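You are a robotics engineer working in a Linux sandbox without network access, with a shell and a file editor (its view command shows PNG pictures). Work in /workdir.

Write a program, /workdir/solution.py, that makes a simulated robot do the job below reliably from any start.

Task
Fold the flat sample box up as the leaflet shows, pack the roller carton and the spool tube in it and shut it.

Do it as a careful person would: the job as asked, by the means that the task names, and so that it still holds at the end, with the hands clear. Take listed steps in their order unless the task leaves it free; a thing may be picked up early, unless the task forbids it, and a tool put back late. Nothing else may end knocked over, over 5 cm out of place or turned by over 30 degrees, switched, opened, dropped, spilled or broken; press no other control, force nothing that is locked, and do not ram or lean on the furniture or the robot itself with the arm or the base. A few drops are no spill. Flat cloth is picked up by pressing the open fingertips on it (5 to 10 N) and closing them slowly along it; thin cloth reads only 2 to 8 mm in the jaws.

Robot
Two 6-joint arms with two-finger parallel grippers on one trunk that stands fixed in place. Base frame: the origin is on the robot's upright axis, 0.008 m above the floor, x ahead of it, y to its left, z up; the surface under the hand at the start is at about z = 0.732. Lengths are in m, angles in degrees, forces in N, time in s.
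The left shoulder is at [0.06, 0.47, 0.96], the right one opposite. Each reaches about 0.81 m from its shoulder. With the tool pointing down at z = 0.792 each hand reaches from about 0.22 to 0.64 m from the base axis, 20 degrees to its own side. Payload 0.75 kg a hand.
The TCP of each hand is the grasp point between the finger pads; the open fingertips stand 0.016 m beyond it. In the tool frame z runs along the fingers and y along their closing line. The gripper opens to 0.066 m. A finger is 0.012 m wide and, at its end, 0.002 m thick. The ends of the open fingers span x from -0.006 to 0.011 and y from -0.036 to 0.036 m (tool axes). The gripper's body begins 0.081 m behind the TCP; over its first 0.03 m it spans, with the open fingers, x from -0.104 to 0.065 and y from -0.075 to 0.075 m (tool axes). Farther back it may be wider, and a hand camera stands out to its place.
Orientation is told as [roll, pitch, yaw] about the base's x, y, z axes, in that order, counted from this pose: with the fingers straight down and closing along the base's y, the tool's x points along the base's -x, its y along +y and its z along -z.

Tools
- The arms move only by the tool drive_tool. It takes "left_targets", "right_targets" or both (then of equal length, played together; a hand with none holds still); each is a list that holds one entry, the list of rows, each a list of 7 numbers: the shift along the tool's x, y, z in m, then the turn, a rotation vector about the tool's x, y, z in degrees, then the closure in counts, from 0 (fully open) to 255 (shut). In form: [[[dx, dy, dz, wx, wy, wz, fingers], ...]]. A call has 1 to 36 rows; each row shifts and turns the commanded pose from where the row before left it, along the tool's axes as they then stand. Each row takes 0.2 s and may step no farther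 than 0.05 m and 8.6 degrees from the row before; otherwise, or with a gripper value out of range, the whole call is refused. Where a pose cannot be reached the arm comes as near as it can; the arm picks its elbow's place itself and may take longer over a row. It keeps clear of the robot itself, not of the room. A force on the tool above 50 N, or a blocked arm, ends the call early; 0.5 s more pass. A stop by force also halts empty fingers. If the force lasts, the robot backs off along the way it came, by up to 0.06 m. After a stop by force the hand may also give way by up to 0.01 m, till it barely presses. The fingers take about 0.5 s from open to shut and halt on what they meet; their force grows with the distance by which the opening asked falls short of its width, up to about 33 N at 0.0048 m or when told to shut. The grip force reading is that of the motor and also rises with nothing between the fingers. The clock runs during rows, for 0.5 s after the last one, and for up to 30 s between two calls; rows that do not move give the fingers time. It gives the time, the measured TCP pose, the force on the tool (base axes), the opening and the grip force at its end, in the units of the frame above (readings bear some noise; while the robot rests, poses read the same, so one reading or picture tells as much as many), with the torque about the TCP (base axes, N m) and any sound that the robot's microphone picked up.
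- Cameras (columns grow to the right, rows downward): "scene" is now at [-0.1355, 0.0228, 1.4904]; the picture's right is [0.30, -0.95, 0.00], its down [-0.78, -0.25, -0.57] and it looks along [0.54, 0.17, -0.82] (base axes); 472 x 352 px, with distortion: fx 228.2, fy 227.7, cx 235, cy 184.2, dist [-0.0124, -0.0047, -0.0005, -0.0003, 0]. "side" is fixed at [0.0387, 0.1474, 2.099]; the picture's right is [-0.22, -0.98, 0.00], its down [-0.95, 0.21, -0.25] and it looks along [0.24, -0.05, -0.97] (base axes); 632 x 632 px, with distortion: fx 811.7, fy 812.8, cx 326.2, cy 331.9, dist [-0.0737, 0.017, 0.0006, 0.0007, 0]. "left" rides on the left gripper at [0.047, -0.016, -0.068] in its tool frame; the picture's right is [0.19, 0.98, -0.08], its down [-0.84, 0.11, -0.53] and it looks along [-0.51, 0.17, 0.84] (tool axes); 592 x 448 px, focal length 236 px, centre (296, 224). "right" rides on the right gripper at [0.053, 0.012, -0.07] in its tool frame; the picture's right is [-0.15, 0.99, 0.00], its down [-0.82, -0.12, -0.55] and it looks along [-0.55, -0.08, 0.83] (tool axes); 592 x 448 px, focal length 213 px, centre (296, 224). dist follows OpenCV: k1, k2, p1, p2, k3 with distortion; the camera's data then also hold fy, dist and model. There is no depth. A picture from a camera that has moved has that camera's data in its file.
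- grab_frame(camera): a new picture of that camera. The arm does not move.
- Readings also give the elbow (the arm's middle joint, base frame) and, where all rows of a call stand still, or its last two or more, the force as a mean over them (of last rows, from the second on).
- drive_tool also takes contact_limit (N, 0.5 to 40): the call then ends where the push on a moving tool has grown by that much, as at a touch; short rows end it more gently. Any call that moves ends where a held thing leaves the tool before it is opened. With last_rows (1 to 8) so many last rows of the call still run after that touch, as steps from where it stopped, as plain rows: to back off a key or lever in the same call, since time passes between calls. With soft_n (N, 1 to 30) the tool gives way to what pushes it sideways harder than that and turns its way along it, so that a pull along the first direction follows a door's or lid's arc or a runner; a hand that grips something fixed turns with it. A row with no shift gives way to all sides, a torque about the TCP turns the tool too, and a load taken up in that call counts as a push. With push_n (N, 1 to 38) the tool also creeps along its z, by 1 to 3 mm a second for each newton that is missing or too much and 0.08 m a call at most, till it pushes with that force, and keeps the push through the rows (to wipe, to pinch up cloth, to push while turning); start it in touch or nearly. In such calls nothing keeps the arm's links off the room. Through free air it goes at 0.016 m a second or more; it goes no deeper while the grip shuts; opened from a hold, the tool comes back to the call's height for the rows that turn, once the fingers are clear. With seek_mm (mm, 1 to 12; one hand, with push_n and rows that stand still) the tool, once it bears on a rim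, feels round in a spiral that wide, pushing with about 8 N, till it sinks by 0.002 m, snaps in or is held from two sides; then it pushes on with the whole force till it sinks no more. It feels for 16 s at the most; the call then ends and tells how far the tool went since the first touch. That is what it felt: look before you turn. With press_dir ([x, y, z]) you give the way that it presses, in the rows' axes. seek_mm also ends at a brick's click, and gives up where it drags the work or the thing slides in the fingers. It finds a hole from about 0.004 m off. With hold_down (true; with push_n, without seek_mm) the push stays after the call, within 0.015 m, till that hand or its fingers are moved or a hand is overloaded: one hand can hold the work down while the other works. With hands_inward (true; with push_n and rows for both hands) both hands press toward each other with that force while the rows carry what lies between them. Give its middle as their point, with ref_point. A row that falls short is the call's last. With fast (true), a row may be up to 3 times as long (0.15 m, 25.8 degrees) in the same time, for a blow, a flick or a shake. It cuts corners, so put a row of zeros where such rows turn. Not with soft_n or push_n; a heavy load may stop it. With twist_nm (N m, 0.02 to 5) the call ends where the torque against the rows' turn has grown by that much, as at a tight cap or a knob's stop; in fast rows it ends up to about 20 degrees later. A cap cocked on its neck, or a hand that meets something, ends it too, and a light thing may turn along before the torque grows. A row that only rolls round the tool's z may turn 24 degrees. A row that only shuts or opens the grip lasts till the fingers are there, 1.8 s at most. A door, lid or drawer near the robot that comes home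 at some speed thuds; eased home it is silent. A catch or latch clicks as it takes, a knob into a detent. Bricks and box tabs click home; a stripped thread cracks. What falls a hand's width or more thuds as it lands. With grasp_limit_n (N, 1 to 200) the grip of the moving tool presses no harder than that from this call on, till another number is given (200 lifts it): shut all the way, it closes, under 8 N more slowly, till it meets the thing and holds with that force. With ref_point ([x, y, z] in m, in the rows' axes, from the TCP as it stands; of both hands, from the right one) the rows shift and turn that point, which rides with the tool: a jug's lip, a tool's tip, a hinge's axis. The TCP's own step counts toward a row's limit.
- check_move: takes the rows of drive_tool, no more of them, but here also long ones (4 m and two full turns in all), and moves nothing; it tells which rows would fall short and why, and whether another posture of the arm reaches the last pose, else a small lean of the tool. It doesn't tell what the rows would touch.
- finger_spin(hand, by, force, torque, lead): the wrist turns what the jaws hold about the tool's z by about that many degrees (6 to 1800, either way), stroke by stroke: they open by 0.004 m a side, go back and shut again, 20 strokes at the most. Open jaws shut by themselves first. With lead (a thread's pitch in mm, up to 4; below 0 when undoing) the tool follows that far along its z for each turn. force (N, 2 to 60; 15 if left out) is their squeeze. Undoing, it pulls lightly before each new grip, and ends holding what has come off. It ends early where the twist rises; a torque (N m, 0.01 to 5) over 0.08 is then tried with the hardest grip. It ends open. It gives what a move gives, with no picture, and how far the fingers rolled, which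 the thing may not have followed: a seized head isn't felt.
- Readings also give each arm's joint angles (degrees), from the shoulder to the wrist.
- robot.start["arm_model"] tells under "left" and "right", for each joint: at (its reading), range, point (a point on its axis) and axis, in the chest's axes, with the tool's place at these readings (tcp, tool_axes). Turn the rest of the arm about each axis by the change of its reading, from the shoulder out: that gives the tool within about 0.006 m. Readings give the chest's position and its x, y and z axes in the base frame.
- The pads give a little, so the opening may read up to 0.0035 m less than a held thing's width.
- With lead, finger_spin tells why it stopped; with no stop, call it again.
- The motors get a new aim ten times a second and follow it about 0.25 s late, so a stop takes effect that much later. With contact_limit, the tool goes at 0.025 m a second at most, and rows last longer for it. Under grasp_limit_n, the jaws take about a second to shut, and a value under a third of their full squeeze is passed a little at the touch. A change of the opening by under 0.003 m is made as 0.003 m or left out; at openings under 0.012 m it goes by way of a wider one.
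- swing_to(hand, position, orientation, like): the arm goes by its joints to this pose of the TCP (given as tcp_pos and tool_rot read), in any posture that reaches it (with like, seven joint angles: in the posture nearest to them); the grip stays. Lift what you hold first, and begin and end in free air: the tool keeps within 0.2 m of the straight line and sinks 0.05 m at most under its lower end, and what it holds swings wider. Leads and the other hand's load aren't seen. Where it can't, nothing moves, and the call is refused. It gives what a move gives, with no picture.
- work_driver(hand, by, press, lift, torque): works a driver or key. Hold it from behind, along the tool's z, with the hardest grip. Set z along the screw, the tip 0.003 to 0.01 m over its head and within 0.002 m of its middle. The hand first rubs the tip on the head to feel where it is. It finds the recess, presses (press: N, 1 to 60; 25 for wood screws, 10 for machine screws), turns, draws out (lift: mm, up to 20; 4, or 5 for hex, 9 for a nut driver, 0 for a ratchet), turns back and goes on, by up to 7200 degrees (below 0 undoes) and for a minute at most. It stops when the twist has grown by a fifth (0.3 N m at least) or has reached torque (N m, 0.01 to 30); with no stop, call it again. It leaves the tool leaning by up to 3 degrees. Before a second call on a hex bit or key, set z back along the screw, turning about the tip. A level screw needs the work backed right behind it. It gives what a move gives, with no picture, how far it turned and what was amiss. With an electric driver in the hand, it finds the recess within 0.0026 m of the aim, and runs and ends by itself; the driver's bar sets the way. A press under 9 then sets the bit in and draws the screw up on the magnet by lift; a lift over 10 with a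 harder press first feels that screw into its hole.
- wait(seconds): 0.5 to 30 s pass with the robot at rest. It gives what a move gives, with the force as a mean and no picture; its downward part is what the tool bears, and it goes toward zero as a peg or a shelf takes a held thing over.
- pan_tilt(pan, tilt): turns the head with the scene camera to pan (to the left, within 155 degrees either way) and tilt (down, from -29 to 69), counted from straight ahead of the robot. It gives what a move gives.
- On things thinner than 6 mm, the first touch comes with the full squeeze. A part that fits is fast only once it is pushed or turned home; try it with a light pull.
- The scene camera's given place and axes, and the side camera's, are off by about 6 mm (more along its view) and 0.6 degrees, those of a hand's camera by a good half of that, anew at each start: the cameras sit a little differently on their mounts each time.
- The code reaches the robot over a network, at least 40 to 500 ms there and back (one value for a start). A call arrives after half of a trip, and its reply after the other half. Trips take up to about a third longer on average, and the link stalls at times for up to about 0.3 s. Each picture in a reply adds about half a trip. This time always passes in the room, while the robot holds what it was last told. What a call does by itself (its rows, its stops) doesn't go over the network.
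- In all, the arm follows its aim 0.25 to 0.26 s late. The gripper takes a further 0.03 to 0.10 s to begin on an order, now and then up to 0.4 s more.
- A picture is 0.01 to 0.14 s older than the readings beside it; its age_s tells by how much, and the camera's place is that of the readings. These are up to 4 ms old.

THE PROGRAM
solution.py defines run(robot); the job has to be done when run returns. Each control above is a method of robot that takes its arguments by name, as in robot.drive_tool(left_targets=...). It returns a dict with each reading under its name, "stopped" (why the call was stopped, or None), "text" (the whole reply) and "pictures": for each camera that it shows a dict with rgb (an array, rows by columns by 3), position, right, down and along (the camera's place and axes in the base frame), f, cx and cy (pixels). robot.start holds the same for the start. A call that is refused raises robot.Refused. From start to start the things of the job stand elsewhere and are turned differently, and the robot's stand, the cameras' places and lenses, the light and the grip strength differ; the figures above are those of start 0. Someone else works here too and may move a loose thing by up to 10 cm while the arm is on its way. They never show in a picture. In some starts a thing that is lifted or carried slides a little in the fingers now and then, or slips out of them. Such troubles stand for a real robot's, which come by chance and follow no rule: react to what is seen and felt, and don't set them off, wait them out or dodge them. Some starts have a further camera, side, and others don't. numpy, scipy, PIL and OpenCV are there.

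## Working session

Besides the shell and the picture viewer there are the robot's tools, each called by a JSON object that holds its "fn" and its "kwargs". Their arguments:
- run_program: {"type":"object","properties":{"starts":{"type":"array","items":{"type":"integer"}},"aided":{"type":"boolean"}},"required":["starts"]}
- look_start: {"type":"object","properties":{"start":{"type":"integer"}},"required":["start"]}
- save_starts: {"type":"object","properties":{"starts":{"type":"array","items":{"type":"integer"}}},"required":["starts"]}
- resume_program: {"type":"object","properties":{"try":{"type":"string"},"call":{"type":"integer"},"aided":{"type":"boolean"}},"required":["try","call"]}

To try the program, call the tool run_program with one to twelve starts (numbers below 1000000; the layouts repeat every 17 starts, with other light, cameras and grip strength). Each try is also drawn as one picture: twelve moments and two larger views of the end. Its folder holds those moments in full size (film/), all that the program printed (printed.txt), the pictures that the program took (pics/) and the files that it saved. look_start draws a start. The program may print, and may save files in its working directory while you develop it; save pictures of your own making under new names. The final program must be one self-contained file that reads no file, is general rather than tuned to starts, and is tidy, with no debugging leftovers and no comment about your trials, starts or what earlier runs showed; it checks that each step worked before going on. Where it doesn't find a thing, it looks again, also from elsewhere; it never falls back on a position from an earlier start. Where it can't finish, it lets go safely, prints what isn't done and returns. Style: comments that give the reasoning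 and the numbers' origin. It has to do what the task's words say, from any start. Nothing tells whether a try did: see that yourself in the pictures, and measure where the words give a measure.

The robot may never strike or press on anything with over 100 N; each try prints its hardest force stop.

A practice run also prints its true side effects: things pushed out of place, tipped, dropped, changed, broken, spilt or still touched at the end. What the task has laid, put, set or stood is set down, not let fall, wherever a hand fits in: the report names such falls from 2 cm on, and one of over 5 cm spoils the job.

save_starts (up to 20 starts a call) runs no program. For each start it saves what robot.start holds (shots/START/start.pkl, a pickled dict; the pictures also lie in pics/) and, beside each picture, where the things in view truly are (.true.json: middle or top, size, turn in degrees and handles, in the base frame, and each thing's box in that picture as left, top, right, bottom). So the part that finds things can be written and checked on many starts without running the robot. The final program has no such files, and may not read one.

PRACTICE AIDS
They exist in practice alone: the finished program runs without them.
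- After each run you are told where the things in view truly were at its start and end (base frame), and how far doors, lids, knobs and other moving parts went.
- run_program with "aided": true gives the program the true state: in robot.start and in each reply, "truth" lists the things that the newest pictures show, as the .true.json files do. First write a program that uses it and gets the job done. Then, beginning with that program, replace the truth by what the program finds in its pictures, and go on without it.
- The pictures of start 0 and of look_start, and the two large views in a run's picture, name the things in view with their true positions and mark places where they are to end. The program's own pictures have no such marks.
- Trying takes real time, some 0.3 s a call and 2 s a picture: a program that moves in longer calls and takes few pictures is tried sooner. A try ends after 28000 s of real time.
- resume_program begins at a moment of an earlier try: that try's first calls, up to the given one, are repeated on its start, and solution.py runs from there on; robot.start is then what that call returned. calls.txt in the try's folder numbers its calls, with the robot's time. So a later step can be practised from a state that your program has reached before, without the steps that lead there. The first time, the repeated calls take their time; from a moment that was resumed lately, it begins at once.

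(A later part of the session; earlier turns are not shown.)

```bash
cd /workdir && cat src/a_geom.py src/b_vision.py
```

```text
import contextlib
import functools
import itertools
import math
import re

import cv2
import numpy as np
from scipy.ndimage import map_coordinates
from scipy.spatial import ConvexHull
from scipy.spatial.transform import Rotation

MM = 0.001
DEG = math.pi / 180
EX, EY, EZ = np.eye(3)
HANDS = ("left", "right")


# ---------------------------------------------------------------- rotations

def unit(v):
    v = np.asarray(v, float)
    return v / np.linalg.norm(v, axis=-1, keepdims=True)


def rot(v):
    return cv2.Rodrigues(np.asarray(v, float))[0]


def rotvec(R):
    return Rotation.from_matrix(R).as_rotvec()


def rx(a):
    return rot([a, 0, 0])


def ry(a):
    return rot([0, a, 0])


def rz(a):
    return rot([0, 0, a])


def aimed(along, closing):
    """Tool axes from the way that the fingers point and the way that they close."""
    x = unit(np.cross(closing, along))
    return np.column_stack([x, np.cross(unit(along), x), unit(along)])


def wrap(a):
    return (a + math.pi) % (2 * math.pi) - math.pi


# ---------------------------------------------------------------- the robot

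# Link lengths and shoulders are those of robot.start["arm_model"].
UPPER_ARM, FOREARM, WRIST_TO_TCP = 0.3059, 0.3, 0.1997
TIP = 0.016                  # the fingertips' distance beyond the TCP
SHOULDER = {"left": np.array([0.06, 0.47, 0.96]), "right": np.array([0.06, -0.47, 0.96])}
DOWN = np.diag([-1.0, 1.0, -1.0])


def forward(hand, q):
    """Fingertip position, tool axes, joint axes and points on them. The joints are waist,
    upper arm from upright, elbow from straight, forearm roll, wrist bend and tool roll."""
    waist = rz(q[0])
    fore = waist @ ry(q[1] + q[2])
    shoulder = SHOULDER[hand]
    elbow = shoulder + UPPER_ARM * (waist @ ry(q[1]))[:, 2]
    wrist = elbow + FOREARM * fore[:, 2]
    rolled = fore @ rz(q[3])
    R = rolled @ ry(q[4]) @ rz(q[5])
    axes = np.array([EZ, waist[:, 1], waist[:, 1], fore[:, 2], rolled[:, 1], R[:, 2]])
    points = np.array([shoulder, shoulder, elbow, wrist, wrist, wrist])
    return wrist + (WRIST_TO_TCP + TIP) * R[:, 2], R, axes, points


def inverse(hand, tip, R):
    """The elbow-up joints for a fingertip pose; out of reach, the arm is stretched."""
    w = tip - (WRIST_TO_TCP + TIP) * R[:, 2] - SHOULDER[hand]
    d = min(np.linalg.norm(w), UPPER_ARM + FOREARM - 1e-6)
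    waist = math.atan2(w[1], w[0])
    lean = math.atan2(math.hypot(w[0], w[1]), w[2])
    upper = lean - math.acos((UPPER_ARM ** 2 + d * d - FOREARM ** 2) / (2 * UPPER_ARM * d))
    fore = lean + math.acos((FOREARM ** 2 + d * d - UPPER_ARM ** 2) / (2 * FOREARM * d))
    M = (rz(waist) @ ry(fore)).T @ R
    return np.array([waist, upper, fore - upper, math.atan2(M[1, 2], M[0, 2]),
                     math.acos(np.clip(M[2, 2], -1, 1)), math.atan2(M[2, 1], -M[2, 0])])


def jacobian(hand, q):
    tip, _, axes, points = forward(hand, q)
    return np.vstack([np.cross(axes, tip - points).T, axes.T])


def weight_torques(hand, q):
    """Each joint's load from the arm's own weight, about 1 at a usual reach. The masses (kg)
    are those of a light arm; only their pattern matters, as the give is fitted."""
    _, R, axes, points = forward(hand, q)
    shoulder, elbow, wrist = points[1:4]
    masses = [(0.8, 0.3 * shoulder + 0.7 * elbow, 2), (0.75, (elbow + wrist) / 2, 3),
              (0.9, wrist + 0.095 * R[:, 2] - 0.011 * R[:, 0], 6)]
    torques = np.zeros(6)
    for mass, middle, joints in masses:
        torques[:joints] += 9.81 * mass * np.cross(middle - points, axes)[:joints, 2]
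    return torques / [1, 6, 3, 1, 1, 0.2]


def solid(corners):
    """A convex body as its half spaces."""
    return np.unique(ConvexHull(corners).equations.round(6), axis=0)


def brick(x, y, z):
    return np.array([[a, b, c] for a in x for b in y for c in z]) * MM


def finger_end(side, opening):
    """The corners of a finger's last 30 mm, fitted to its outline in the hands' own cameras."""
    corners = np.vstack([brick((-1.8, 8.6), (0, side * 1.3), (0,)),
                         brick((-10.3, 15), (side * 2.2, side * 13.9), (-30,))])
    return corners + [0, side * opening / 2, 0]


def hand_parts(opening):
    """Corners of the hand's convex parts, from the fingertips in tool axes, as measured in
    pictures of one hand taken by the other: two tapered fingers and their roots, the rail, the
    housing on -x, the camera bracket on +x, and the wrist."""
    parts = []
    for side in (1, -1):
        place = np.array([0, side * opening / 2, 0])
        knee = brick((-17, 23), (side * 3.5, side * 21), (-50,)) + place
        root = brick((-24, 30), (side * 5, side * 24), (-58, -92)) + place
        parts += [np.vstack([finger_end(side, opening), knee]), np.vstack([knee, root])]
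    return parts + [brick((-27, 30), (-76, 76), (-92, -127)),
                    brick((-105, -25), (-23, 23), (-105, -155)),
                    brick((25, 66), (-12, 12), (-92, -112)),
                    brick((-30, 30), (-36, 36), (-125, -240))]


# ---------------------------------------------------------------- the blank

CARD = 0.003


def both(half):
    return half + [(-x, y) for x, y in half[::-1]]


def cut_blank():
    """The panels: parent, a point of the crease, the way out from it, and the outline, in mm
    from the middle of the bottom. Measured on stacked pictures of the flat blank. The rolled
    front wall lies toward +y, the lid toward -y; "+" and "-" name the two sides along x."""
    panels = {
        "bottom": (None, (0, 0), (0, 0), both([(86.5, -74.1), (86.5, 74.1)])),
        "front": ("bottom", (0, 74.1), (0, 1),
                  both([(86.5, 74.1), (88, 80), (88, 122.4), (84, 122.4)])),
        "top": ("front", (0, 122.4), (0, 1), both([(84, 122.4), (83.6, 129)])),
        "inner": ("top", (0, 129), (0, 1), both([(83.6, 129), (80.7, 175.3), (65, 175.3),
                                                 (63, 178.3), (32, 178.3), (30, 175.3)])),
        "back": ("bottom", (0, -74.1), (0, -1),
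                 both([(81.7, -122.4), (86.5, -122.4), (86.5, -74.1)])),
        "lid": ("back", (0, -122.4), (0, -1), both([(76.5, -260.3), (81.7, -260.3), (81.7, -253.3),
                                                    (81.7, -129.5), (81.7, -122.4)])),
        "flap": ("lid", (0, -260.3), (0, -1), both([(65, -300), (76.5, -260.3)])),
    }
    for s, tag in ((1, "+"), (-1, "-")):
        def side(outline):
            return [(s * x, y) for x, y in outline][::s]
        panels["side" + tag] = ("bottom", (s * 86.5, 0), (s, 0), side(
            [(86.5, -71), (133, -71), (134.7, -71), (134.7, 71), (133, 71), (86.5, 71)]))
        panels["front ear" + tag] = ("side" + tag, (s * 111.5, 71), (0, 1), side(
            [(90, 71), (133, 71), (133, 111), (123, 131), (90, 131)]))
        panels["back ear" + tag] = ("side" + tag, (s * 111.5, -71), (0, -1), side(
            [(90, -126.3), (123, -126.3), (133, -107), (133, -71), (90, -71)]))
        panels["wing" + tag] = ("lid", (s * 81.7, -191.3), (s, 0), side(
            [(81.7, -253.3), (122, -239), (122, -173.5), (114, -159), (106, -147), (98, -138),
             (90, -131.5), (81.7, -129.5)]))
    return {name: (parent, np.array([*at, 0]) * MM, np.array([*out, 0.0]), np.array(outline) * MM)
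            for name, (parent, at, out, outline) in panels.items()}


PANELS = cut_blank()
NAMES = list(PANELS)
CREASES = NAMES[1:]
SLOTS = [np.array([(x, 65.3), (x, 70), (x + 37, 70), (x + 37, 65.3)]) * MM for x in (-66, 29)]


def hangs_on(panel, crease):
    while panel is not None and panel != crease:
        panel = PANELS[panel][0]
    return panel is not None


HANGS = np.array([[hangs_on(p, c) for c in CREASES] for p in NAMES])


def folded(angles, origin=np.zeros(3), axes=np.eye(3)):
    """For each panel, (R, t) that takes a point of the flat blank to its place at these
    crease angles (radians, by name)."""
    frames = {"bottom": (axes, origin)}
    for name in CREASES:
        parent, at, out, _ = PANELS[name]
        R, t = frames[parent]
        turn = rot(np.array([out[1], -out[0], 0]) * angles.get(name, 0.0))
        frames[name] = (R @ turn, t + R @ (at - turn @ at))
    return frames


def panel_map():
    """The flat blank as a picture of panel numbers, 2 px a mm, with the origin at (300, 640)."""
    picture = np.full((1040, 600), 255, np.uint8)
    shapes = [(i, PANELS[n][3]) for i, n in enumerate(NAMES)] + [(255, slot) for slot in SLOTS]
    for number, outline in shapes:
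        cv2.fillPoly(picture, [np.round(outline * 2000 + [300, 640]).astype(np.int32)], number)
    return picture


PANEL_MAP = panel_map()


def panel_at(x, y):
    column = np.clip(np.nan_to_num(x) * 2000 + 300.5, 0, 599).astype(int)
    row = np.clip(np.nan_to_num(y) * 2000 + 640.5, 0, 1039).astype(int)
    return PANEL_MAP[row, column]


def edge_samples():
    """Points every 3 mm along all outlines: place, outward normal, panel, and the number of
    the crease that they lie on (-1 on a cut edge)."""
    rows = []
    shapes = [(i, PANELS[n][3]) for i, n in enumerate(NAMES) if i] + [(0, s) for s in SLOTS]
    for number, outline in shapes:
        for a, b in zip(outline, np.roll(outline, -1, 0)):
            count = int(np.linalg.norm(b - a) / (3 * MM) + 0.4)
            along = unit(b - a)
            out = np.array([along[1], -along[0]])
            for k in range(count):
                p = a + (b - a) * (k + 0.5) / count
                other = int(panel_at(*(p + 1.0 * MM * out)))
                crease = -1 if other in (255, number) else max(other, number) - 1
                rows.append([*p, 0, *out, 0, number, crease])
    rows = np.array(rows)
    return rows[:, :3], rows[:, 3:6], rows[:, 6].astype(int), rows[:, 7].astype(int)


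EDGE_POINT, EDGE_NORMAL, EDGE_PANEL, EDGE_CREASE = edge_samples()


# ---------------------------------------------------------------- pictures

class Picture:
    """One camera picture with its lens. The pose is the given one until it is corrected."""

    def __init__(self, camera, data):
        self.camera = camera
        self.rgb = cv2.GaussianBlur(data["rgb"].astype(np.float32), (0, 0), 0.8)
        self.size = np.array(self.rgb.shape[1::-1])
        self.focal = np.array([data["f"], data.get("fy", data["f"])])
        self.centre = np.array([data["cx"], data["cy"]]) - 0.5
        self.dist = np.array(data.get("dist", np.zeros(5)), float)
        u, _, v = np.linalg.svd(np.array([data["right"], data["down"], data["along"]]).T)
        self.given = (np.array(data["position"], float), u @ v)
        self.eye, self.axes = self.given
        red, blue = self.rgb[..., 0], self.rgb[..., 2]
        self.warmth = (red - blue) / (red + blue + 12)     # hardly changed by shade
        self.light = np.log(self.rgb.sum(-1) + 20)

    def project(self, points):
        d = (points - self.eye) @ self.axes
        xy = d[..., :2] / np.maximum(d[..., 2:], 1e-3)
        if self.dist.any():
            k1, k2, p1, p2, k3 = self.dist
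            x, y = xy[..., 0], xy[..., 1]
            r2 = np.minimum(x * x + y * y, 3.0)
            k = 1 + r2 * (k1 + r2 * (k2 + r2 * k3))
            xy = np.stack([x * k + 2 * p1 * x * y + p2 * (r2 + 2 * x * x),
                           y * k + p1 * (r2 + 2 * y * y) + 2 * p2 * x * y], -1)
        return xy * self.focal + self.centre

    def shows(self, points, margin=2):
        uv = self.project(points)
        ahead = (points - self.eye) @ self.axes[:, 2] > 0.015
        return ahead & (uv > margin).all(-1) & (uv < self.size - 1 - margin).all(-1)

    def rays(self, uv):
        lens = np.array([[self.focal[0], 0, self.centre[0]], [0, self.focal[1], self.centre[1]], [0, 0, 1]])
        xy = cv2.undistortPoints(uv[:, None].astype(float), lens, self.dist)[:, 0]
        return np.c_[xy, np.ones(len(xy))] @ self.axes.T


def sample(image, uv):
    return map_coordinates(image, [uv[..., 1], uv[..., 0]], order=1, mode="nearest")


def card_hits(frames, eye, rays):
    """For each panel and ray, the multiple of the ray at which it meets the panel (or inf)."""
    hits = np.full((len(NAMES), len(rays)), np.inf)
    for number, name in enumerate(NAMES):
        R, t = frames[name]
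        o, d = (eye - t) @ R, rays @ R
        k = -o[2] / np.where(abs(d[:, 2]) < 1e-9, 1e-9, d[:, 2])
        meets = (k > 0) & (panel_at(o[0] + k * d[:, 0], o[1] + k * d[:, 1]) == number)
        hits[number, meets] = k[meets]
    return hits


def solid_hits(solids, eye, rays):
    """The multiple of each ray at which it first enters one of the (planes, margin) solids."""
    first = np.full(len(rays), np.inf)
    for planes, margin in solids:
        gap = planes[:, :3] @ eye + planes[:, 3] - margin
        if gap.max() < 0:
            continue                   # a camera's own bracket
        rate = rays @ planes[:, :3].T
        k = -gap / np.where(abs(rate) < 1e-12, 1e-12, rate)
        enter = np.where(rate < 0, k, 0).max(1)
        leave = np.where(rate >= 0, k, np.inf).min(1)
        first = np.where(enter < leave, np.minimum(first, enter), first)
    return first


DECK = solid(brick((-300, 170), (-600, 600), (790, 833)))     # seen in the head camera


# ---------------------------------------------------------------- the estimate

class Estimate:
    """One Kalman filter over all that the pictures can tell: the arms' errors, the cameras'
    mounts, the box's pose and its crease angles. The blank itself is the calibration target."""

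    def __init__(self, start):
        # Spreads follow the robot's description: some degrees in the wrist, some mm in the rest.
        arm = np.r_[np.array([1, 1, 1, 2.5, 2.5, 2.5, 0.5, 0.7, 1.2, 1.2, 0.7]) * DEG,
                    [6 * MM] * 3, [0.5 * DEG] * 2]
        blocks = {"box": [0.02, 0.02, 0.012, 1e-4, 1e-4, 5 * DEG], "creases": [1e-4] * len(CREASES)}
        for hand in HANDS:
            blocks[hand + " arm"] = arm
            blocks[hand + " rest"] = self.REST
            blocks[hand] = [3 * MM, 3 * MM, 7 * MM] + [0.4 * DEG] * 3
        for camera in ("scene", "side"):
            blocks[camera] = [6 * MM, 6 * MM, 12 * MM] + [0.7 * DEG] * 3
        ends = np.cumsum([len(b) for b in blocks.values()])
        self.at = {k: np.arange(e - len(b), e) for (k, b), e in zip(blocks.items(), ends)}
        self.at.update({c: self.at["creases"][i] for i, c in enumerate(CREASES)})
        self.x = np.zeros(ends[-1])
        self.x[self.at["box"][:3]] = 0.4, 0, 0.74      # somewhere ahead, at about the bench's told height
        self.P = np.diag(np.concatenate(list(blocks.values())) ** 2)
        self.card_warmth = {}
        self.joints, self.opening, self.mount = {}, {}, {}
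        self.take_readings(start)
        for hand in HANDS:
            tip, R = forward(hand, self.joints[hand])[:2]
            eye, axes = Picture(hand, start["pictures"][hand]).given
            self.mount[hand] = ((eye - tip) @ R, R.T @ axes)

    # What the fitted arm model leaves unexplained at any one pose.
    REST = np.array([1.0 * MM] * 3 + [0.25 * DEG] * 3)

    def take_readings(self, reply):
        for hand in HANDS:
            R = Rotation.from_euler("xyz", reply[hand + "_tool_rot"], degrees=True).as_matrix() @ DOWN
            self.move_arm(hand, inverse(hand, reply[hand + "_tcp_pos"] + TIP * R[:, 2], R))
            self.opening[hand] = reply[hand + "_gripper_width"]

    def move_arm(self, hand, q):
        """The unexplained rest belongs to a posture, so it fades as the joints turn."""
        keep = math.exp(-np.linalg.norm(wrap(q - self.joints.get(hand, q))) / (60 * DEG))
        i = self.at[hand + " rest"]
        self.x[i] *= keep
        self.P[i] *= keep
        self.P[:, i] *= keep
        self.P[i, i] += (1 - keep ** 2) * self.REST ** 2
        self.joints[hand] = q

    def hand_pose(self, hand, q=None, slopes=False):
        """Where the fingertips truly are at these joint readings."""
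        q = self.joints[hand] if q is None else q
        a, rest = self.x[self.at[hand + " arm"]], self.x[self.at[hand + " rest"]]
        load = weight_torques(hand, q)
        true = q + a[:6] + np.r_[0, a[6:11]] * load
        tip, R = forward(hand, true)[:2]
        lean, arm = rot([a[14], a[15], 0]), tip - SHOULDER[hand]
        pose = (SHOULDER[hand] + lean @ arm + a[11:14] + rest[:3], rot(rest[3:]) @ lean @ R)
        if not slopes:
            return pose
        J, A = jacobian(hand, true), np.zeros((6, len(self.x)))
        A[:, self.at[hand + " arm"]] = np.c_[J, (J * load)[:, 1:], np.eye(6)[:, :3],
                                             np.r_[np.cross(EX, arm), EX], np.r_[np.cross(EY, arm), EY]]
        A[:, self.at[hand + " rest"]] = np.eye(6)
        return (*pose, A)

    def joints_for(self, hand, tip, R, rounds=3):
        """The joint readings at which the fingertips truly have this pose."""
        aim, axes = np.array(tip, float), R
        for _ in range(rounds):
            p, Q = self.hand_pose(hand, inverse(hand, aim, axes))
            aim, axes = aim + np.clip(tip - p, -0.03, 0.03), R @ Q.T @ axes
        return inverse(hand, aim, axes)

    def place_camera(self, pic):
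        """Corrects the picture's pose; returns that pose's slopes by the state."""
        A = np.zeros((6, len(self.x)))
        eye, axes = pic.given
        if pic.camera in HANDS:
            tip, R, A = self.hand_pose(pic.camera, slopes=True)
            offset, turn = self.mount[pic.camera]
            eye, axes = tip + R @ offset, R @ turn
            A[:3] += np.cross(A[3:].T, eye - tip).T
        i = self.at[pic.camera]
        pic.eye, pic.axes = eye + axes @ self.x[i[:3]], axes @ rot(self.x[i[3:]])
        A[:3, i[:3]] = A[3:, i[3:]] = axes
        return A

    def box_pose(self):
        b = self.x[self.at["box"]]
        return b[:3], rot([b[3], b[4], 0]) @ rz(b[5])

    def angles(self):
        return dict(zip(CREASES, self.x[self.at["creases"]]))

    def angle(self, crease):
        return self.x[self.at[crease]] / DEG

    def doubt(self, crease):
        return math.sqrt(self.P[self.at[crease], self.at[crease]]) / DEG

    def frames(self):
        return folded(self.angles(), *self.box_pose())

    def reset(self, i, value, spread):
        self.x[i] = value
        self.P[i] = 0
        self.P[:, i] = 0
        self.P[i, i] = np.square(spread)

    def expect(self, crease, degrees, spread):
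        self.reset(self.at[crease], degrees * DEG, spread * DEG)

    def loosen_box(self):
        """Any touch may have shifted the box a little, and creases creep once they are bent."""
        i, creases = self.at["box"][[0, 1, 5]], self.at["creases"]
        self.P[i, i] += np.square([2.5 * MM, 2.5 * MM, 1.2 * DEG])
        floor = np.where(self.x[creases] > 4 * DEG, 2.5 * DEG, 0.8 * DEG) ** 2
        self.P[creases, creases] = np.maximum(self.P[creases, creases], floor)

    def robot_solids(self, camera):
        solids = [(DECK, 0.01)]
        for hand in HANDS:
            tip, R = self.hand_pose(hand)
            margin = 1.5 * MM if hand == camera else 6 * MM
            solids += [(solid(tip + part @ R.T), margin) for part in hand_parts(self.opening[hand])]
            points = forward(hand, self.joints[hand])[3]
            cube = brick(*[(-40, 40)] * 3)
            solids += [(solid(np.vstack([points[k] + cube, points[k + 1] + cube])), 0) for k in (1, 2)]
        return solids

    def outline(self, pic, frames, which):
        """The chosen edge samples as this camera sees them: place, way along and way out.
        Where the cut face is turned to the camera, the outline is the card's far rim."""
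        R = np.array([frames[n][0] for n in NAMES])[EDGE_PANEL[which]]
        t = np.array([frames[n][1] for n in NAMES])[EDGE_PANEL[which]]
        p = t + np.einsum("nij,nj->ni", R, EDGE_POINT[which])
        out, face = np.einsum("nij,nj->ni", R, EDGE_NORMAL[which]), R[:, :, 2]
        view = pic.eye - p
        rim = -np.sign((view * face).sum(1) * (view * out).sum(1))
        p = p + rim[:, None] * face * CARD / 2
        along = np.cross(face, out)
        across = unit(np.cross(along, pic.eye - p) + 1e-12)
        across *= np.where((across * out).sum(1) < 0, -1, 1)[:, None]
        return p, along, across

    def visible_edges(self, pic, frames, solids, which):
        """Those of the edge samples that are in plain view, and whether card lies behind them."""
        bend = np.array([frames[c][0][:, 2] @ frames[PANELS[c][0]][0][:, 2] for c in CREASES] + [0])
        which = which[bend[EDGE_CREASE[which]] < math.cos(35 * DEG)]
        p, _, across = self.outline(pic, frames, which)
        rays = p - pic.eye
        far = np.linalg.norm(rays, axis=1)
        beside = across * (3 * far / pic.focal[0])[:, None]
        seen = pic.shows(p, 4)
        for shift in (-beside, beside):
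            hits = card_hits(frames, pic.eye, rays + shift)
            hits[EDGE_PANEL[which], np.arange(len(which))] = np.inf
            seen &= hits.min(0) > 1 - (5 * MM + 6 * far / pic.focal[0]) / far
            seen &= solid_hits(solids, pic.eye, rays + shift) > 1
        on_card = np.isfinite(hits.min(0))
        return which[seen], on_card[seen]

    def card_mask(self, pic):
        """1 on card, 0 elsewhere. The bench is 0.19 to 0.38 less warm than the card under any
        light, the black hands and the white leaflet lie between, the yellow carton far above."""
        card = self.card_warmth.get(pic.camera)
        low, high = (0.085, 0.5) if card is None else (card - 0.12, card + 0.22)
        return np.clip(np.minimum(pic.warmth - low, high - pic.warmth) / 0.06 + 0.5, 0, 1)

    def edge_strength(self, pic, mask, uv, normal, steps, on_card):
        """How much like the expected edge the picture is, at these steps along each normal."""
        at = uv[:, None] + steps[None, :, None] * normal[:, None]

        def across(image, pixels):
            return sample(image, at - pixels * normal[:, None]), sample(image, at + pixels * normal[:, None])
        inside, outside = across(mask, 2.0)
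        warm = np.subtract(*across(pic.rgb[..., 0] - 0.8 * pic.rgb[..., 2], 1.0))
        shade = np.subtract(*across(pic.light, 1.0))
        free = inside * (1 - 0.8 * outside) * np.maximum(warm, 0) / 25
        return np.where(on_card[:, None], inside * outside * abs(shade) / 0.1, free)

    def fit(self, pic):
        """Draws the model's edges onto those of the picture. The measurements are trusted more
        from round to round, and each is sought only as far off as the estimate is unsure."""
        x0, information = self.x.copy(), np.linalg.inv(self.P)
        P, mask = self.P, self.card_mask(pic)
        for turn, slack in enumerate((40, 20, 10, 5, 2, 0, 0)):
            A = self.place_camera(pic)
            frames = self.frames()
            if turn in (0, 2, 4):
                which, on_card = self.visible_edges(pic, frames, self.robot_solids(pic.camera),
                                                    np.arange(len(EDGE_PANEL)))
                if len(which) < 10:
                    self.x = x0
                    return 0.0, 0
            p, along, across = self.outline(pic, frames, which)
            uv = pic.project(p)
            slope = np.stack([(pic.project(p + 1e-5 * e) - uv) / 1e-5 for e in np.eye(3)], -1)
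            normal = unit(np.einsum("nij,nj->ni", slope, along)[:, ::-1] * [1, -1] + 1e-9)
            normal *= np.sign(np.einsum("ni,nij,nj->n", normal, slope, across))[:, None]
            g = np.einsum("ni,nij->nj", normal, slope)
            J = -np.c_[g, np.cross(p - pic.eye, g)] @ A
            J[:, self.at["box"]] = np.c_[g, np.cross(p - frames["bottom"][1], g)]
            for k, crease in enumerate(CREASES):
                (R, t), (_, at, out, _) = frames[crease], PANELS[crease]
                J[:, self.at[crease]] = (np.cross(p - t - R @ at, g) @ R @ np.cross(out, EZ)
                                         * HANGS[EDGE_PANEL[which], k])
            own = np.hypot(0.5, 0.4 * MM * np.linalg.norm(g, axis=1)) * np.where(on_card, 1.6, 1)
            unsure = np.minimum(np.sqrt(((J @ P) * J).sum(1) + 4 * own ** 2), 25)
            steps = np.arange(-1, 1.001, 1 / 50) * max(2.5 * unsure.max(), 8)
            strength = self.edge_strength(pic, mask, uv, normal, steps, on_card)
            peak = (strength >= np.roll(strength, 1, 1)) & (strength > np.roll(strength, -1, 1))
            score = np.minimum(strength, 1) * peak * np.exp(-0.5 * (steps / (1.5 * unsure[:, None])) ** 2)
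            best = score[:, 1:-1].argmax(1) + 1
            a, b, c = (strength[np.arange(len(best)), best + k] for k in (-1, 0, 1))
            miss = steps[best] + (steps[1] - steps[0]) * np.clip(
                0.5 * (a - c) / np.minimum(a - 2 * b + c, -1e-6), -1, 1)
            found = (b > 0.35) & (abs(miss) < 3 * unsure)
            trust = found * np.minimum(b, 1) / ((2.5 * own) ** 2 + slack ** 2)
            change = np.zeros(len(x0))
            for shrink in (1, 0.6, 0.35):
                scale = np.maximum(shrink * unsure, 1.5 * own)
                w = trust / (1 + ((miss - J @ change) / scale) ** 2) ** 2
                P = np.linalg.inv(information + (J.T * w) @ J)
                change = P @ (J.T @ (w * miss) + information @ (x0 - self.x))
            self.x = self.x + change
        agree = found & (abs(miss - J @ change) < 3 * own)
        self.P = (P + P.T) / 2
        self.place_camera(pic)
        self.agreed = (which, agree, on_card)
        free = agree & ~on_card
        if free.sum() > 40 and pic.camera not in self.card_warmth:
            self.card_warmth[pic.camera] = float(np.median(sample(pic.warmth, (uv - 4 * normal)[free])))
        return free.sum() / max((~on_card).sum(), 1), (~on_card).sum()

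    def fit_fingers(self, pic):
        """The open fingers' outline in their own camera tells how that sits on its bracket."""
        i = self.at[pic.camera]
        offset, turn = self.mount[pic.camera]
        share = np.linspace(0.12, 0.88, 8)[:, None]
        ends = [finger_end(side, self.opening[pic.camera]) for side in (1, -1)]
        rims = [(e[a] + share * (e[b] - e[a]), e[b] - e[a], e.mean(0))
                for e in ends for a, b in ((0, 2), (0, 4), (3, 7))]
        p, along, middle = (np.vstack([np.broadcast_to(r[k], (8, 3)) for r in rims]) for k in range(3))

        def seen(m, points):
            pic.eye, pic.axes = offset + turn @ m[:3], turn @ rot(m[3:])
            return pic.project(points)
        uv = seen(self.x[i], p)
        normal = unit((seen(self.x[i], p + 0.01 * along) - uv)[:, ::-1] * [1, -1])
        normal *= np.sign(((uv - seen(self.x[i], middle)) * normal).sum(1))[:, None]
        red = np.log(pic.rgb[..., 0] + 10)

        def step_up(at, n):
            return sample(red, at + 1.5 * n) - sample(red, at - 1.5 * n)
        # The bracket may be 10 mm off, which is many pixels this near: search before fitting.
        tries = np.random.default_rng(0).multivariate_normal(self.x[i], 1.5 * self.P[np.ix_(i, i)], 3000)
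        m = max(tries, key=lambda m: np.clip(step_up(seen(m, p), 2 * normal), 0, 0.5).sum())
        for reach in (6, 3, 2):
            uv, steps = seen(m, p), np.arange(-reach, reach, 0.1)
            rise = step_up(uv[:, None] + steps[:, None] * normal[:, None], normal[:, None])
            rise *= sample(pic.rgb[..., 0], uv[:, None] + steps[:, None] * normal[:, None]) + 10
            miss = steps[rise.argmax(1)]
            w = (rise.max(1) > 25) / (1 + (2 * miss / reach) ** 2) ** 2 / 1.5 ** 2
            J = np.zeros((len(p), len(self.x)))
            J[:, i] = np.array([((seen(m + 1e-5 * e, p) - uv) * normal).sum(1) / 1e-5 for e in np.eye(6)]).T
            P = np.linalg.inv(np.linalg.inv(self.P) + (J.T * w) @ J)
            x = self.x + P @ J.T @ (w * (miss + J[:, i] @ (m - self.x[i])))
            m = x[i]
        good = ((rise.max(1) > 25) & (abs(miss) < 1.2)).reshape(2, -1).mean(1).min() > 0.6
        if good:
            self.x, self.P = x, (P + P.T) / 2
        self.place_camera(pic)
        return good

    def attach(self, pic):
        """A hand's picture carries that arm's newest reading in its camera's place."""
        if pic.camera in HANDS:
            offset, turn = self.mount[pic.camera]
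            R = pic.given[1] @ turn.T
            self.move_arm(pic.camera, inverse(pic.camera, pic.given[0] - R @ offset, R))
        self.place_camera(pic)
```

```bash
cd /workdir && cat src/c_motion.py src/d_plan.py
```

```text
# ---------------------------------------------------------------- moving

OPEN, SHUT = 0.066, 0.0
HARD = 200               # the grip limit that lifts the limit


class Stuck(Exception):
    """A step that cannot be done, or that has failed."""


class Pose:
    """Where a hand's fingertips are to be, their opening (None: as before), and the force in N
    with which they are to bear on what they touch."""

    def __init__(self, tip, axes, opening=None, push=(0, 0, 0)):
        self.tip, self.axes = np.array(tip, float), axes
        self.opening, self.push = opening, np.array(push, float)

    def but(self, shift=(0, 0, 0), opening=None, push=(0, 0, 0)):
        return Pose(self.tip + shift, self.axes, self.opening if opening is None else opening, push)

    def toward(self, other, share):
        return Pose(self.tip + share * (other.tip - self.tip),
                    self.axes @ rot(share * rotvec(self.axes.T @ other.axes)),
                    self.opening + share * (other.opening - self.opening),
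                    self.push + share * (other.push - self.push))


def on_panel(frame, point, axes, opening, finger=0):
    """The pose that puts the middle of one finger's end (+1 or -1; 0: midway between the two)
    at a point of a panel. Point (mm) and tool axes are given as on the flat blank."""
    R, t = frame
    middle = np.array([3.4 * MM, finger * opening / 2, 0])
    return Pose(t + R @ (np.array(point) * MM - axes @ middle), R @ axes, opening)


class Arm:
    """Turns wanted joint angles into commands. A joint with friction stays behind its command
    by a fixed angle, on the side that it came from, so the command is given that much lead."""

    # From readings against commands: the droop and the friction both grow with a joint's load.
    DROOP = np.array([0, 0.87, 0.35, 0.3, 0.3, 0]) * DEG
    LAG = np.array([0.06, 0, 0, 0.1, 0.22, 0.12]) * DEG
    LAG_BY_LOAD = np.array([0, 0.55, 0.35, 0, 0, 0]) * DEG
    STIFFNESS = np.array([130, 450, 400, 40, 100, 20.0])          # N m a radian, from pressing

    def __init__(self, hand, q, pose):
        self.hand, self.aim = hand, pose
        self.restart(q)

    def restart(self, q):
        """A stop makes the measured pose the command, from which the arm then sinks a little."""
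        self.wanted, self.lost = q, True
        self.way = np.clip(3 * weight_torques(self.hand, q), -1, 1) * (self.DROOP > 0)
        self.command = q + self.lead(q)

    def lead(self, q):
        load = weight_torques(self.hand, q)
        return (self.LAG + self.LAG_BY_LOAD * abs(load)) * self.way - self.DROOP * load

    def row(self, q, pose):
        """The drive row that leads to these joint readings."""
        self.way = np.clip(self.way + wrap(q - self.wanted) / (0.1 * DEG), -1, 1)
        p0, R0 = forward(self.hand, self.command)[:2]
        self.aim, self.wanted = pose, q
        self.command = q + self.lead(q) + jacobian(self.hand, q)[:3].T @ pose.push / self.STIFFNESS
        p1, R1 = forward(self.hand, self.command)[:2]
        shift = (p1 - TIP * R1[:, 2]) - (p0 - TIP * R0[:, 2])
        counts = round(255 * (1 - min(max(pose.opening / OPEN, 0), 1)))
        return [*map(float, shift @ R0), *map(float, rotvec(R0.T @ R1) / DEG), counts]


class Rig:
    """The robot together with the estimate: moves in true coordinates and takes pictures."""

    def __init__(self, robot):
        self.robot, self.sounds = robot, []
        self.est = Estimate(robot.start)
        self.arms = {h: Arm(h, self.est.joints[h], Pose(*self.est.hand_pose(h), OPEN)) for h in HANDS}

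    def call(self, tool, **arguments):
        reply = getattr(self.robot, tool)(**arguments)
        if "left_tcp_pos" in reply:
            self.sounds.append(reply.get("heard") or "")
            self.est.take_readings(reply)
        return reply

    def aim(self, hand):
        return self.arms[hand].aim

    def tip(self, hand):
        return self.est.hand_pose(hand)[0]

    def swing(self, hand, pose):
        """Goes by the joints, which also makes the commanded pose known exactly."""
        arm = self.arms[hand]
        q = self.est.joints_for(hand, pose.tip, pose.axes)
        tip, R = forward(hand, q)[:2]
        s = 1 if hand == "right" else -1
        like = np.array([s * q[0], q[1], 0, q[2], s * q[3], q[4], s * q[5]]) / DEG + [0, -11.3, 0, 11.3, 0, 0, 0]
        self.call("swing_to", hand=hand, position=(tip - TIP * R[:, 2]).tolist(), like=like.tolist(),
                  orientation=Rotation.from_matrix(R @ DOWN).as_euler("xyz", degrees=True).tolist())
        arm.way = np.sign(wrap(q - arm.wanted))
        arm.aim, arm.wanted, arm.command = pose.but(opening=arm.aim.opening), q, q
        arm.lost = False

    def move(self, speed=0.1, rest=0, **paths):
        """Leads each named hand through its poses (one, or a list), the hands in step, at this
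        speed in m/s; then rests for so many rows."""
        options = {k: paths.pop(k) for k in list(paths) if k not in HANDS}
        paths = {h: p if isinstance(p, list) else [p] for h, p in paths.items()}
        steps = {h: [] for h in paths}
        now = {h: self.aim(h) for h in paths}
        for k in range(max(map(len, paths.values()))):
            goal = {h: p[min(k, len(p) - 1)] for h, p in paths.items()}
            goal = {h: Pose(g.tip, g.axes, now[h].opening if g.opening is None else g.opening, g.push)
                    for h, g in goal.items()}
            count = math.ceil(max(max(np.linalg.norm(goal[h].tip - now[h].tip) / (0.2 * speed),
                                      np.linalg.norm(rotvec(now[h].axes.T @ goal[h].axes))
                                      / min(5.5 * DEG, speed * 2), 0.5) for h in paths))
            for h in paths:
                if now[h].opening == SHUT < goal[h].opening:
                    now[h] = now[h].but(opening=self.est.opening[h], push=now[h].push)
                steps[h] += [now[h].toward(goal[h], (i + 1) / count) for i in range(count)]
            now = goal
        self.drive({h: s + s[-1:] * rest for h, s in steps.items()}, **options)

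    def drive(self, steps, go_on=6, **options):
        """Plays the steps. The robot also stops when card that both fingers touched gives way;
        that is gone on from so many times."""
        while any(steps.values()):
            rows = {h + "_targets": [[self.arms[h].row(self.est.joints_for(h, p.tip, p.axes), p) for p in s[:36]]]
                    for h, s in steps.items()}
            stopped, done = self.call("drive_tool", **rows, **options)["stopped"], 36
            if stopped:
                for hand in HANDS:
                    self.arms[hand].restart(self.est.joints[hand])
                row, go_on = re.search(r"row (\d+).*held thing", stopped), go_on - 1
                if not row or go_on < 0:
                    for hand in steps:
                        self.arms[hand].aim = Pose(*self.est.hand_pose(hand), self.aim(hand).opening)
                    raise Stuck(stopped)
                count, done = max(map(len, steps.values())), max(int(row[1]) - 2, 0)
                steps = {h: steps.get(h, [self.aim(h)] * count) for h in HANDS}
            steps = {h: s[done:] for h, s in steps.items()}

    def picture(self, camera):
        pic = Picture(camera, self.call("grab_frame", camera=camera)["pictures"][camera])
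        self.est.attach(pic)
        return pic


# ---------------------------------------------------------------- keeping clear

def other(hand):
    return HANDS[hand == "left"]


def wires(corners, step=0.02):
    """Points along all edges of a convex body and across its faces."""
    pairs = {tuple(sorted(p)) for s in ConvexHull(corners).simplices for p in itertools.combinations(s, 2)}
    lines = [np.linspace(corners[a], corners[b], 2 + int(np.linalg.norm(corners[a] - corners[b]) / step))
             for a, b in pairs]
    return np.unique(np.vstack(lines).round(5), axis=0)


@functools.lru_cache(None)
def hand_shape(opening_mm):
    """The parts' planes, where each part's planes begin, and points on the hand above its tips."""
    parts = hand_parts(opening_mm * MM)
    planes = [solid(p) for p in parts]
    points = np.vstack([wires(p, 0.03) for p in parts])
    return np.vstack(planes), np.cumsum([0] + [len(p) for p in planes[:-1]]), points[points[:, 2] < -0.01]


def hand_points(pose):
    return pose.tip + hand_shape(4 * round(pose.opening / (4 * MM)))[2] @ pose.axes.T


def from_hand(pose, points):
    """How far these points are from each part of the hand; the first four are the fingers."""
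    planes, firsts, _ = hand_shape(4 * round(pose.opening / (4 * MM)))
    return np.maximum.reduceat(planes[:, :3] @ ((points - pose.tip) @ pose.axes).T + planes[:, 3:], firsts)


def from_solid(planes, points):
    return (points @ planes[:, :3].T + planes[:, 3]).max(1)


def card_samples():
    x, y = np.mgrid[-130:131:13, -295:176:13].reshape(2, -1) * MM
    panel = np.r_[panel_at(x, y), EDGE_PANEL[::3]]
    points = np.r_[np.c_[x, y, 0 * x], EDGE_POINT[::3]]
    return {name: points[panel == i] for i, name in enumerate(NAMES)}


CARD_POINTS = card_samples()


def card_points(frames, names=NAMES):
    return np.vstack([CARD_POINTS[n] @ frames[n][0].T + frames[n][1] for n in names])


# Out of the other hand's way and of the head camera's view of the bench.
PARKED = {"left": Pose([0.28, 0.46, 0.98], DOWN, OPEN), "right": Pose([0.2, -0.3, 0.98], rz(30 * DEG) @ DOWN, OPEN)}


class Planner(Rig):
    """Chooses among ways of doing a step the one with the most room all round."""

    def __init__(self, robot):
        super().__init__(robot)
        self.obstacles, self.busy = {}, "left"

    def place(self):
        """The box's x, y and yaw."""
        return self.est.x[self.est.at["box"][[0, 1, 5]]]

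    def bench(self):
        return self.est.box_pose()[0][2] - CARD / 2

    def margins(self, hand, pose, frames, touched, partner):
        """The room left at a pose, in mm or degrees, the cheap checks first."""
        q = self.est.joints_for(hand, pose.tip, pose.axes, 1)
        wrist = pose.tip - (WRIST_TO_TCP + TIP) * pose.axes[:, 2]
        beyond = np.linalg.norm(wrist - SHOULDER[hand]) - UPPER_ARM - FOREARM
        yield "reach", 2 * (81 - q[1] / DEG) if beyond < 0 else -beyond / MM - 10
        # A nearly straight wrist would need fast rolls of the forearm.
        yield "wrist", min(172 - abs(q[3]) / DEG, 172 - abs(q[5]) / DEG, q[4] / DEG - 10, 124 - q[4] / DEG)
        points = hand_points(pose)
        forearm = np.linspace(wrist, forward(hand, q)[3][2], 7)
        yield "bench", 2 * (points[:, 2].min() - self.bench()) / MM
        # The robot halts of itself 20 mm short of its own body.
        yield "deck", 2 * (min(from_solid(DECK, points).min(), from_solid(DECK, forearm).min() - 0.04) / MM - 20)
        for name, planes in self.obstacles.items():
            if name not in touched:
                yield name, min(from_solid(planes, points).min(), from_solid(planes, forearm).min() - 0.045) / MM
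        if partner is not None:
            its_forearm = np.linspace(*forward(other(hand), inverse(other(hand), partner.tip, partner.axes))[3][2:4], 7)
            yield "other hand", min(from_hand(partner, points).min(), from_hand(pose, hand_points(partner)).min(),
                                    from_hand(partner, forearm).min() - 0.04,
                                    from_hand(pose, its_forearm).min() - 0.04) / MM - 15
        gap = from_hand(pose, card_points(frames, [n for n in NAMES if n not in touched])).min()
        if set(touched) & set(NAMES):
            gap = min(gap, from_hand(pose, card_points(frames, set(touched) & set(NAMES)))[4:].min())
        yield "card", 2 * (gap - CARD / 2) / MM

    def risk(self, hand, path, touched=(), partner=None, limit=np.inf):
        """Of a path of (pose, frames): 1 where a margin is used up, 0.1 where 18 are left."""
        joints = np.array([inverse(hand, pose.tip, pose.axes) for pose, _ in path])
        if len(path) > 1 and abs(np.diff(joints, axis=0)).max() > 100 * DEG:
            return np.inf
        worst = {}
        for pose, frames in path[-1:] + path[:-1]:
            for name, margin in self.margins(hand, pose, frames, touched, partner):
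                worst[name] = max(worst.get(name, 0), math.exp(min(-margin / 8, 20)))
                if sum(worst.values()) > limit:
                    return np.inf
        return sum(worst.values())

    def choose(self, what, options, path_of, touched=(), partner=None, dislike=None, limit=2.5):
        """The option, a tuple that begins with the hand, whose path runs the least risk."""
        best = None
        dislike = dislike or (lambda *option: 0)
        for option in sorted(options, key=lambda o: dislike(*o)):
            extra = dislike(*option)
            if extra >= limit:
                break
            cost = extra + self.risk(option[0], path_of(*option), touched, partner, limit - extra)
            if cost < limit:
                best, limit = option, cost
        if best is None:
            raise Stuck("there is no room to " + what)
        return best

    def travel(self, hand, goal, touched=()):
        """Through free air by the joints, over what is in the way or round it."""
        if self.arms[hand].lost:
            self.swing(hand, self.aim(hand).but(0.02 * EZ))
        start, frames = self.aim(hand).but(), self.est.frames()
        goal = goal.but(opening=start.opening if goal.opening is None else goal.opening)

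        def way(up, back, fineness):
            stops = [start] + [p.but(up * EZ + back * unit((SHOULDER[hand] - p.tip) * [0.3, 1, 0]))
                               for p in (start, goal) if up or back] + [goal]
            joints = [self.est.joints_for(hand, p.tip, p.axes) for p in stops]
            poses = []
            for a, b, qa, qb in zip(stops, stops[1:], joints, joints[1:]):
                speeds = np.array([jacobian(hand, q) @ (qb - qa) for q in np.linspace(qa, qb, 4)])
                count = 1 + int(fineness * max(np.linalg.norm(speeds[:, :3], axis=1).max() / 0.035,
                                               np.linalg.norm(speeds[:, 3:], axis=1).max() / (6.5 * DEG),
                                               abs(qb - qa).max() / (12 * DEG)))
                poses += [Pose(*self.est.hand_pose(hand, qa + k * (qb - qa)), a.toward(b, k).opening)
                          for k in np.arange(1, count + 1) / count]
            return poses
        _, up, back = self.choose(
            "move the " + hand + " hand", itertools.product([hand], (0, 0.04, 0.09, 0.15), (0, 0.08, 0.16)),
            lambda _, up, back: [(p, frames) for p in way(up, back, 0.7)], touched, self.aim(other(hand)),
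            lambda _, up, back: 0.5 * (up + back), 6)
        self.drive({hand: way(up, back, 1) + [goal] * 2})

    def park(self, hand):
        if np.linalg.norm(self.aim(hand).tip - PARKED[hand].tip) > 0.01:
            self.travel(hand, PARKED[hand])

    def take_turn(self, hand):
        self.park(other(hand))
        self.busy = hand

    def withdraw(self, hand, distance=0.05, opening=None):
        """Opens the fingers, if an opening is given, and draws them back along themselves."""
        pose = self.aim(hand).but(opening=opening)
        self.move(0.06, grasp_limit_n=HARD, **{hand: [pose] * 3 + [pose.but(-distance * pose.axes[:, 2])]})
```

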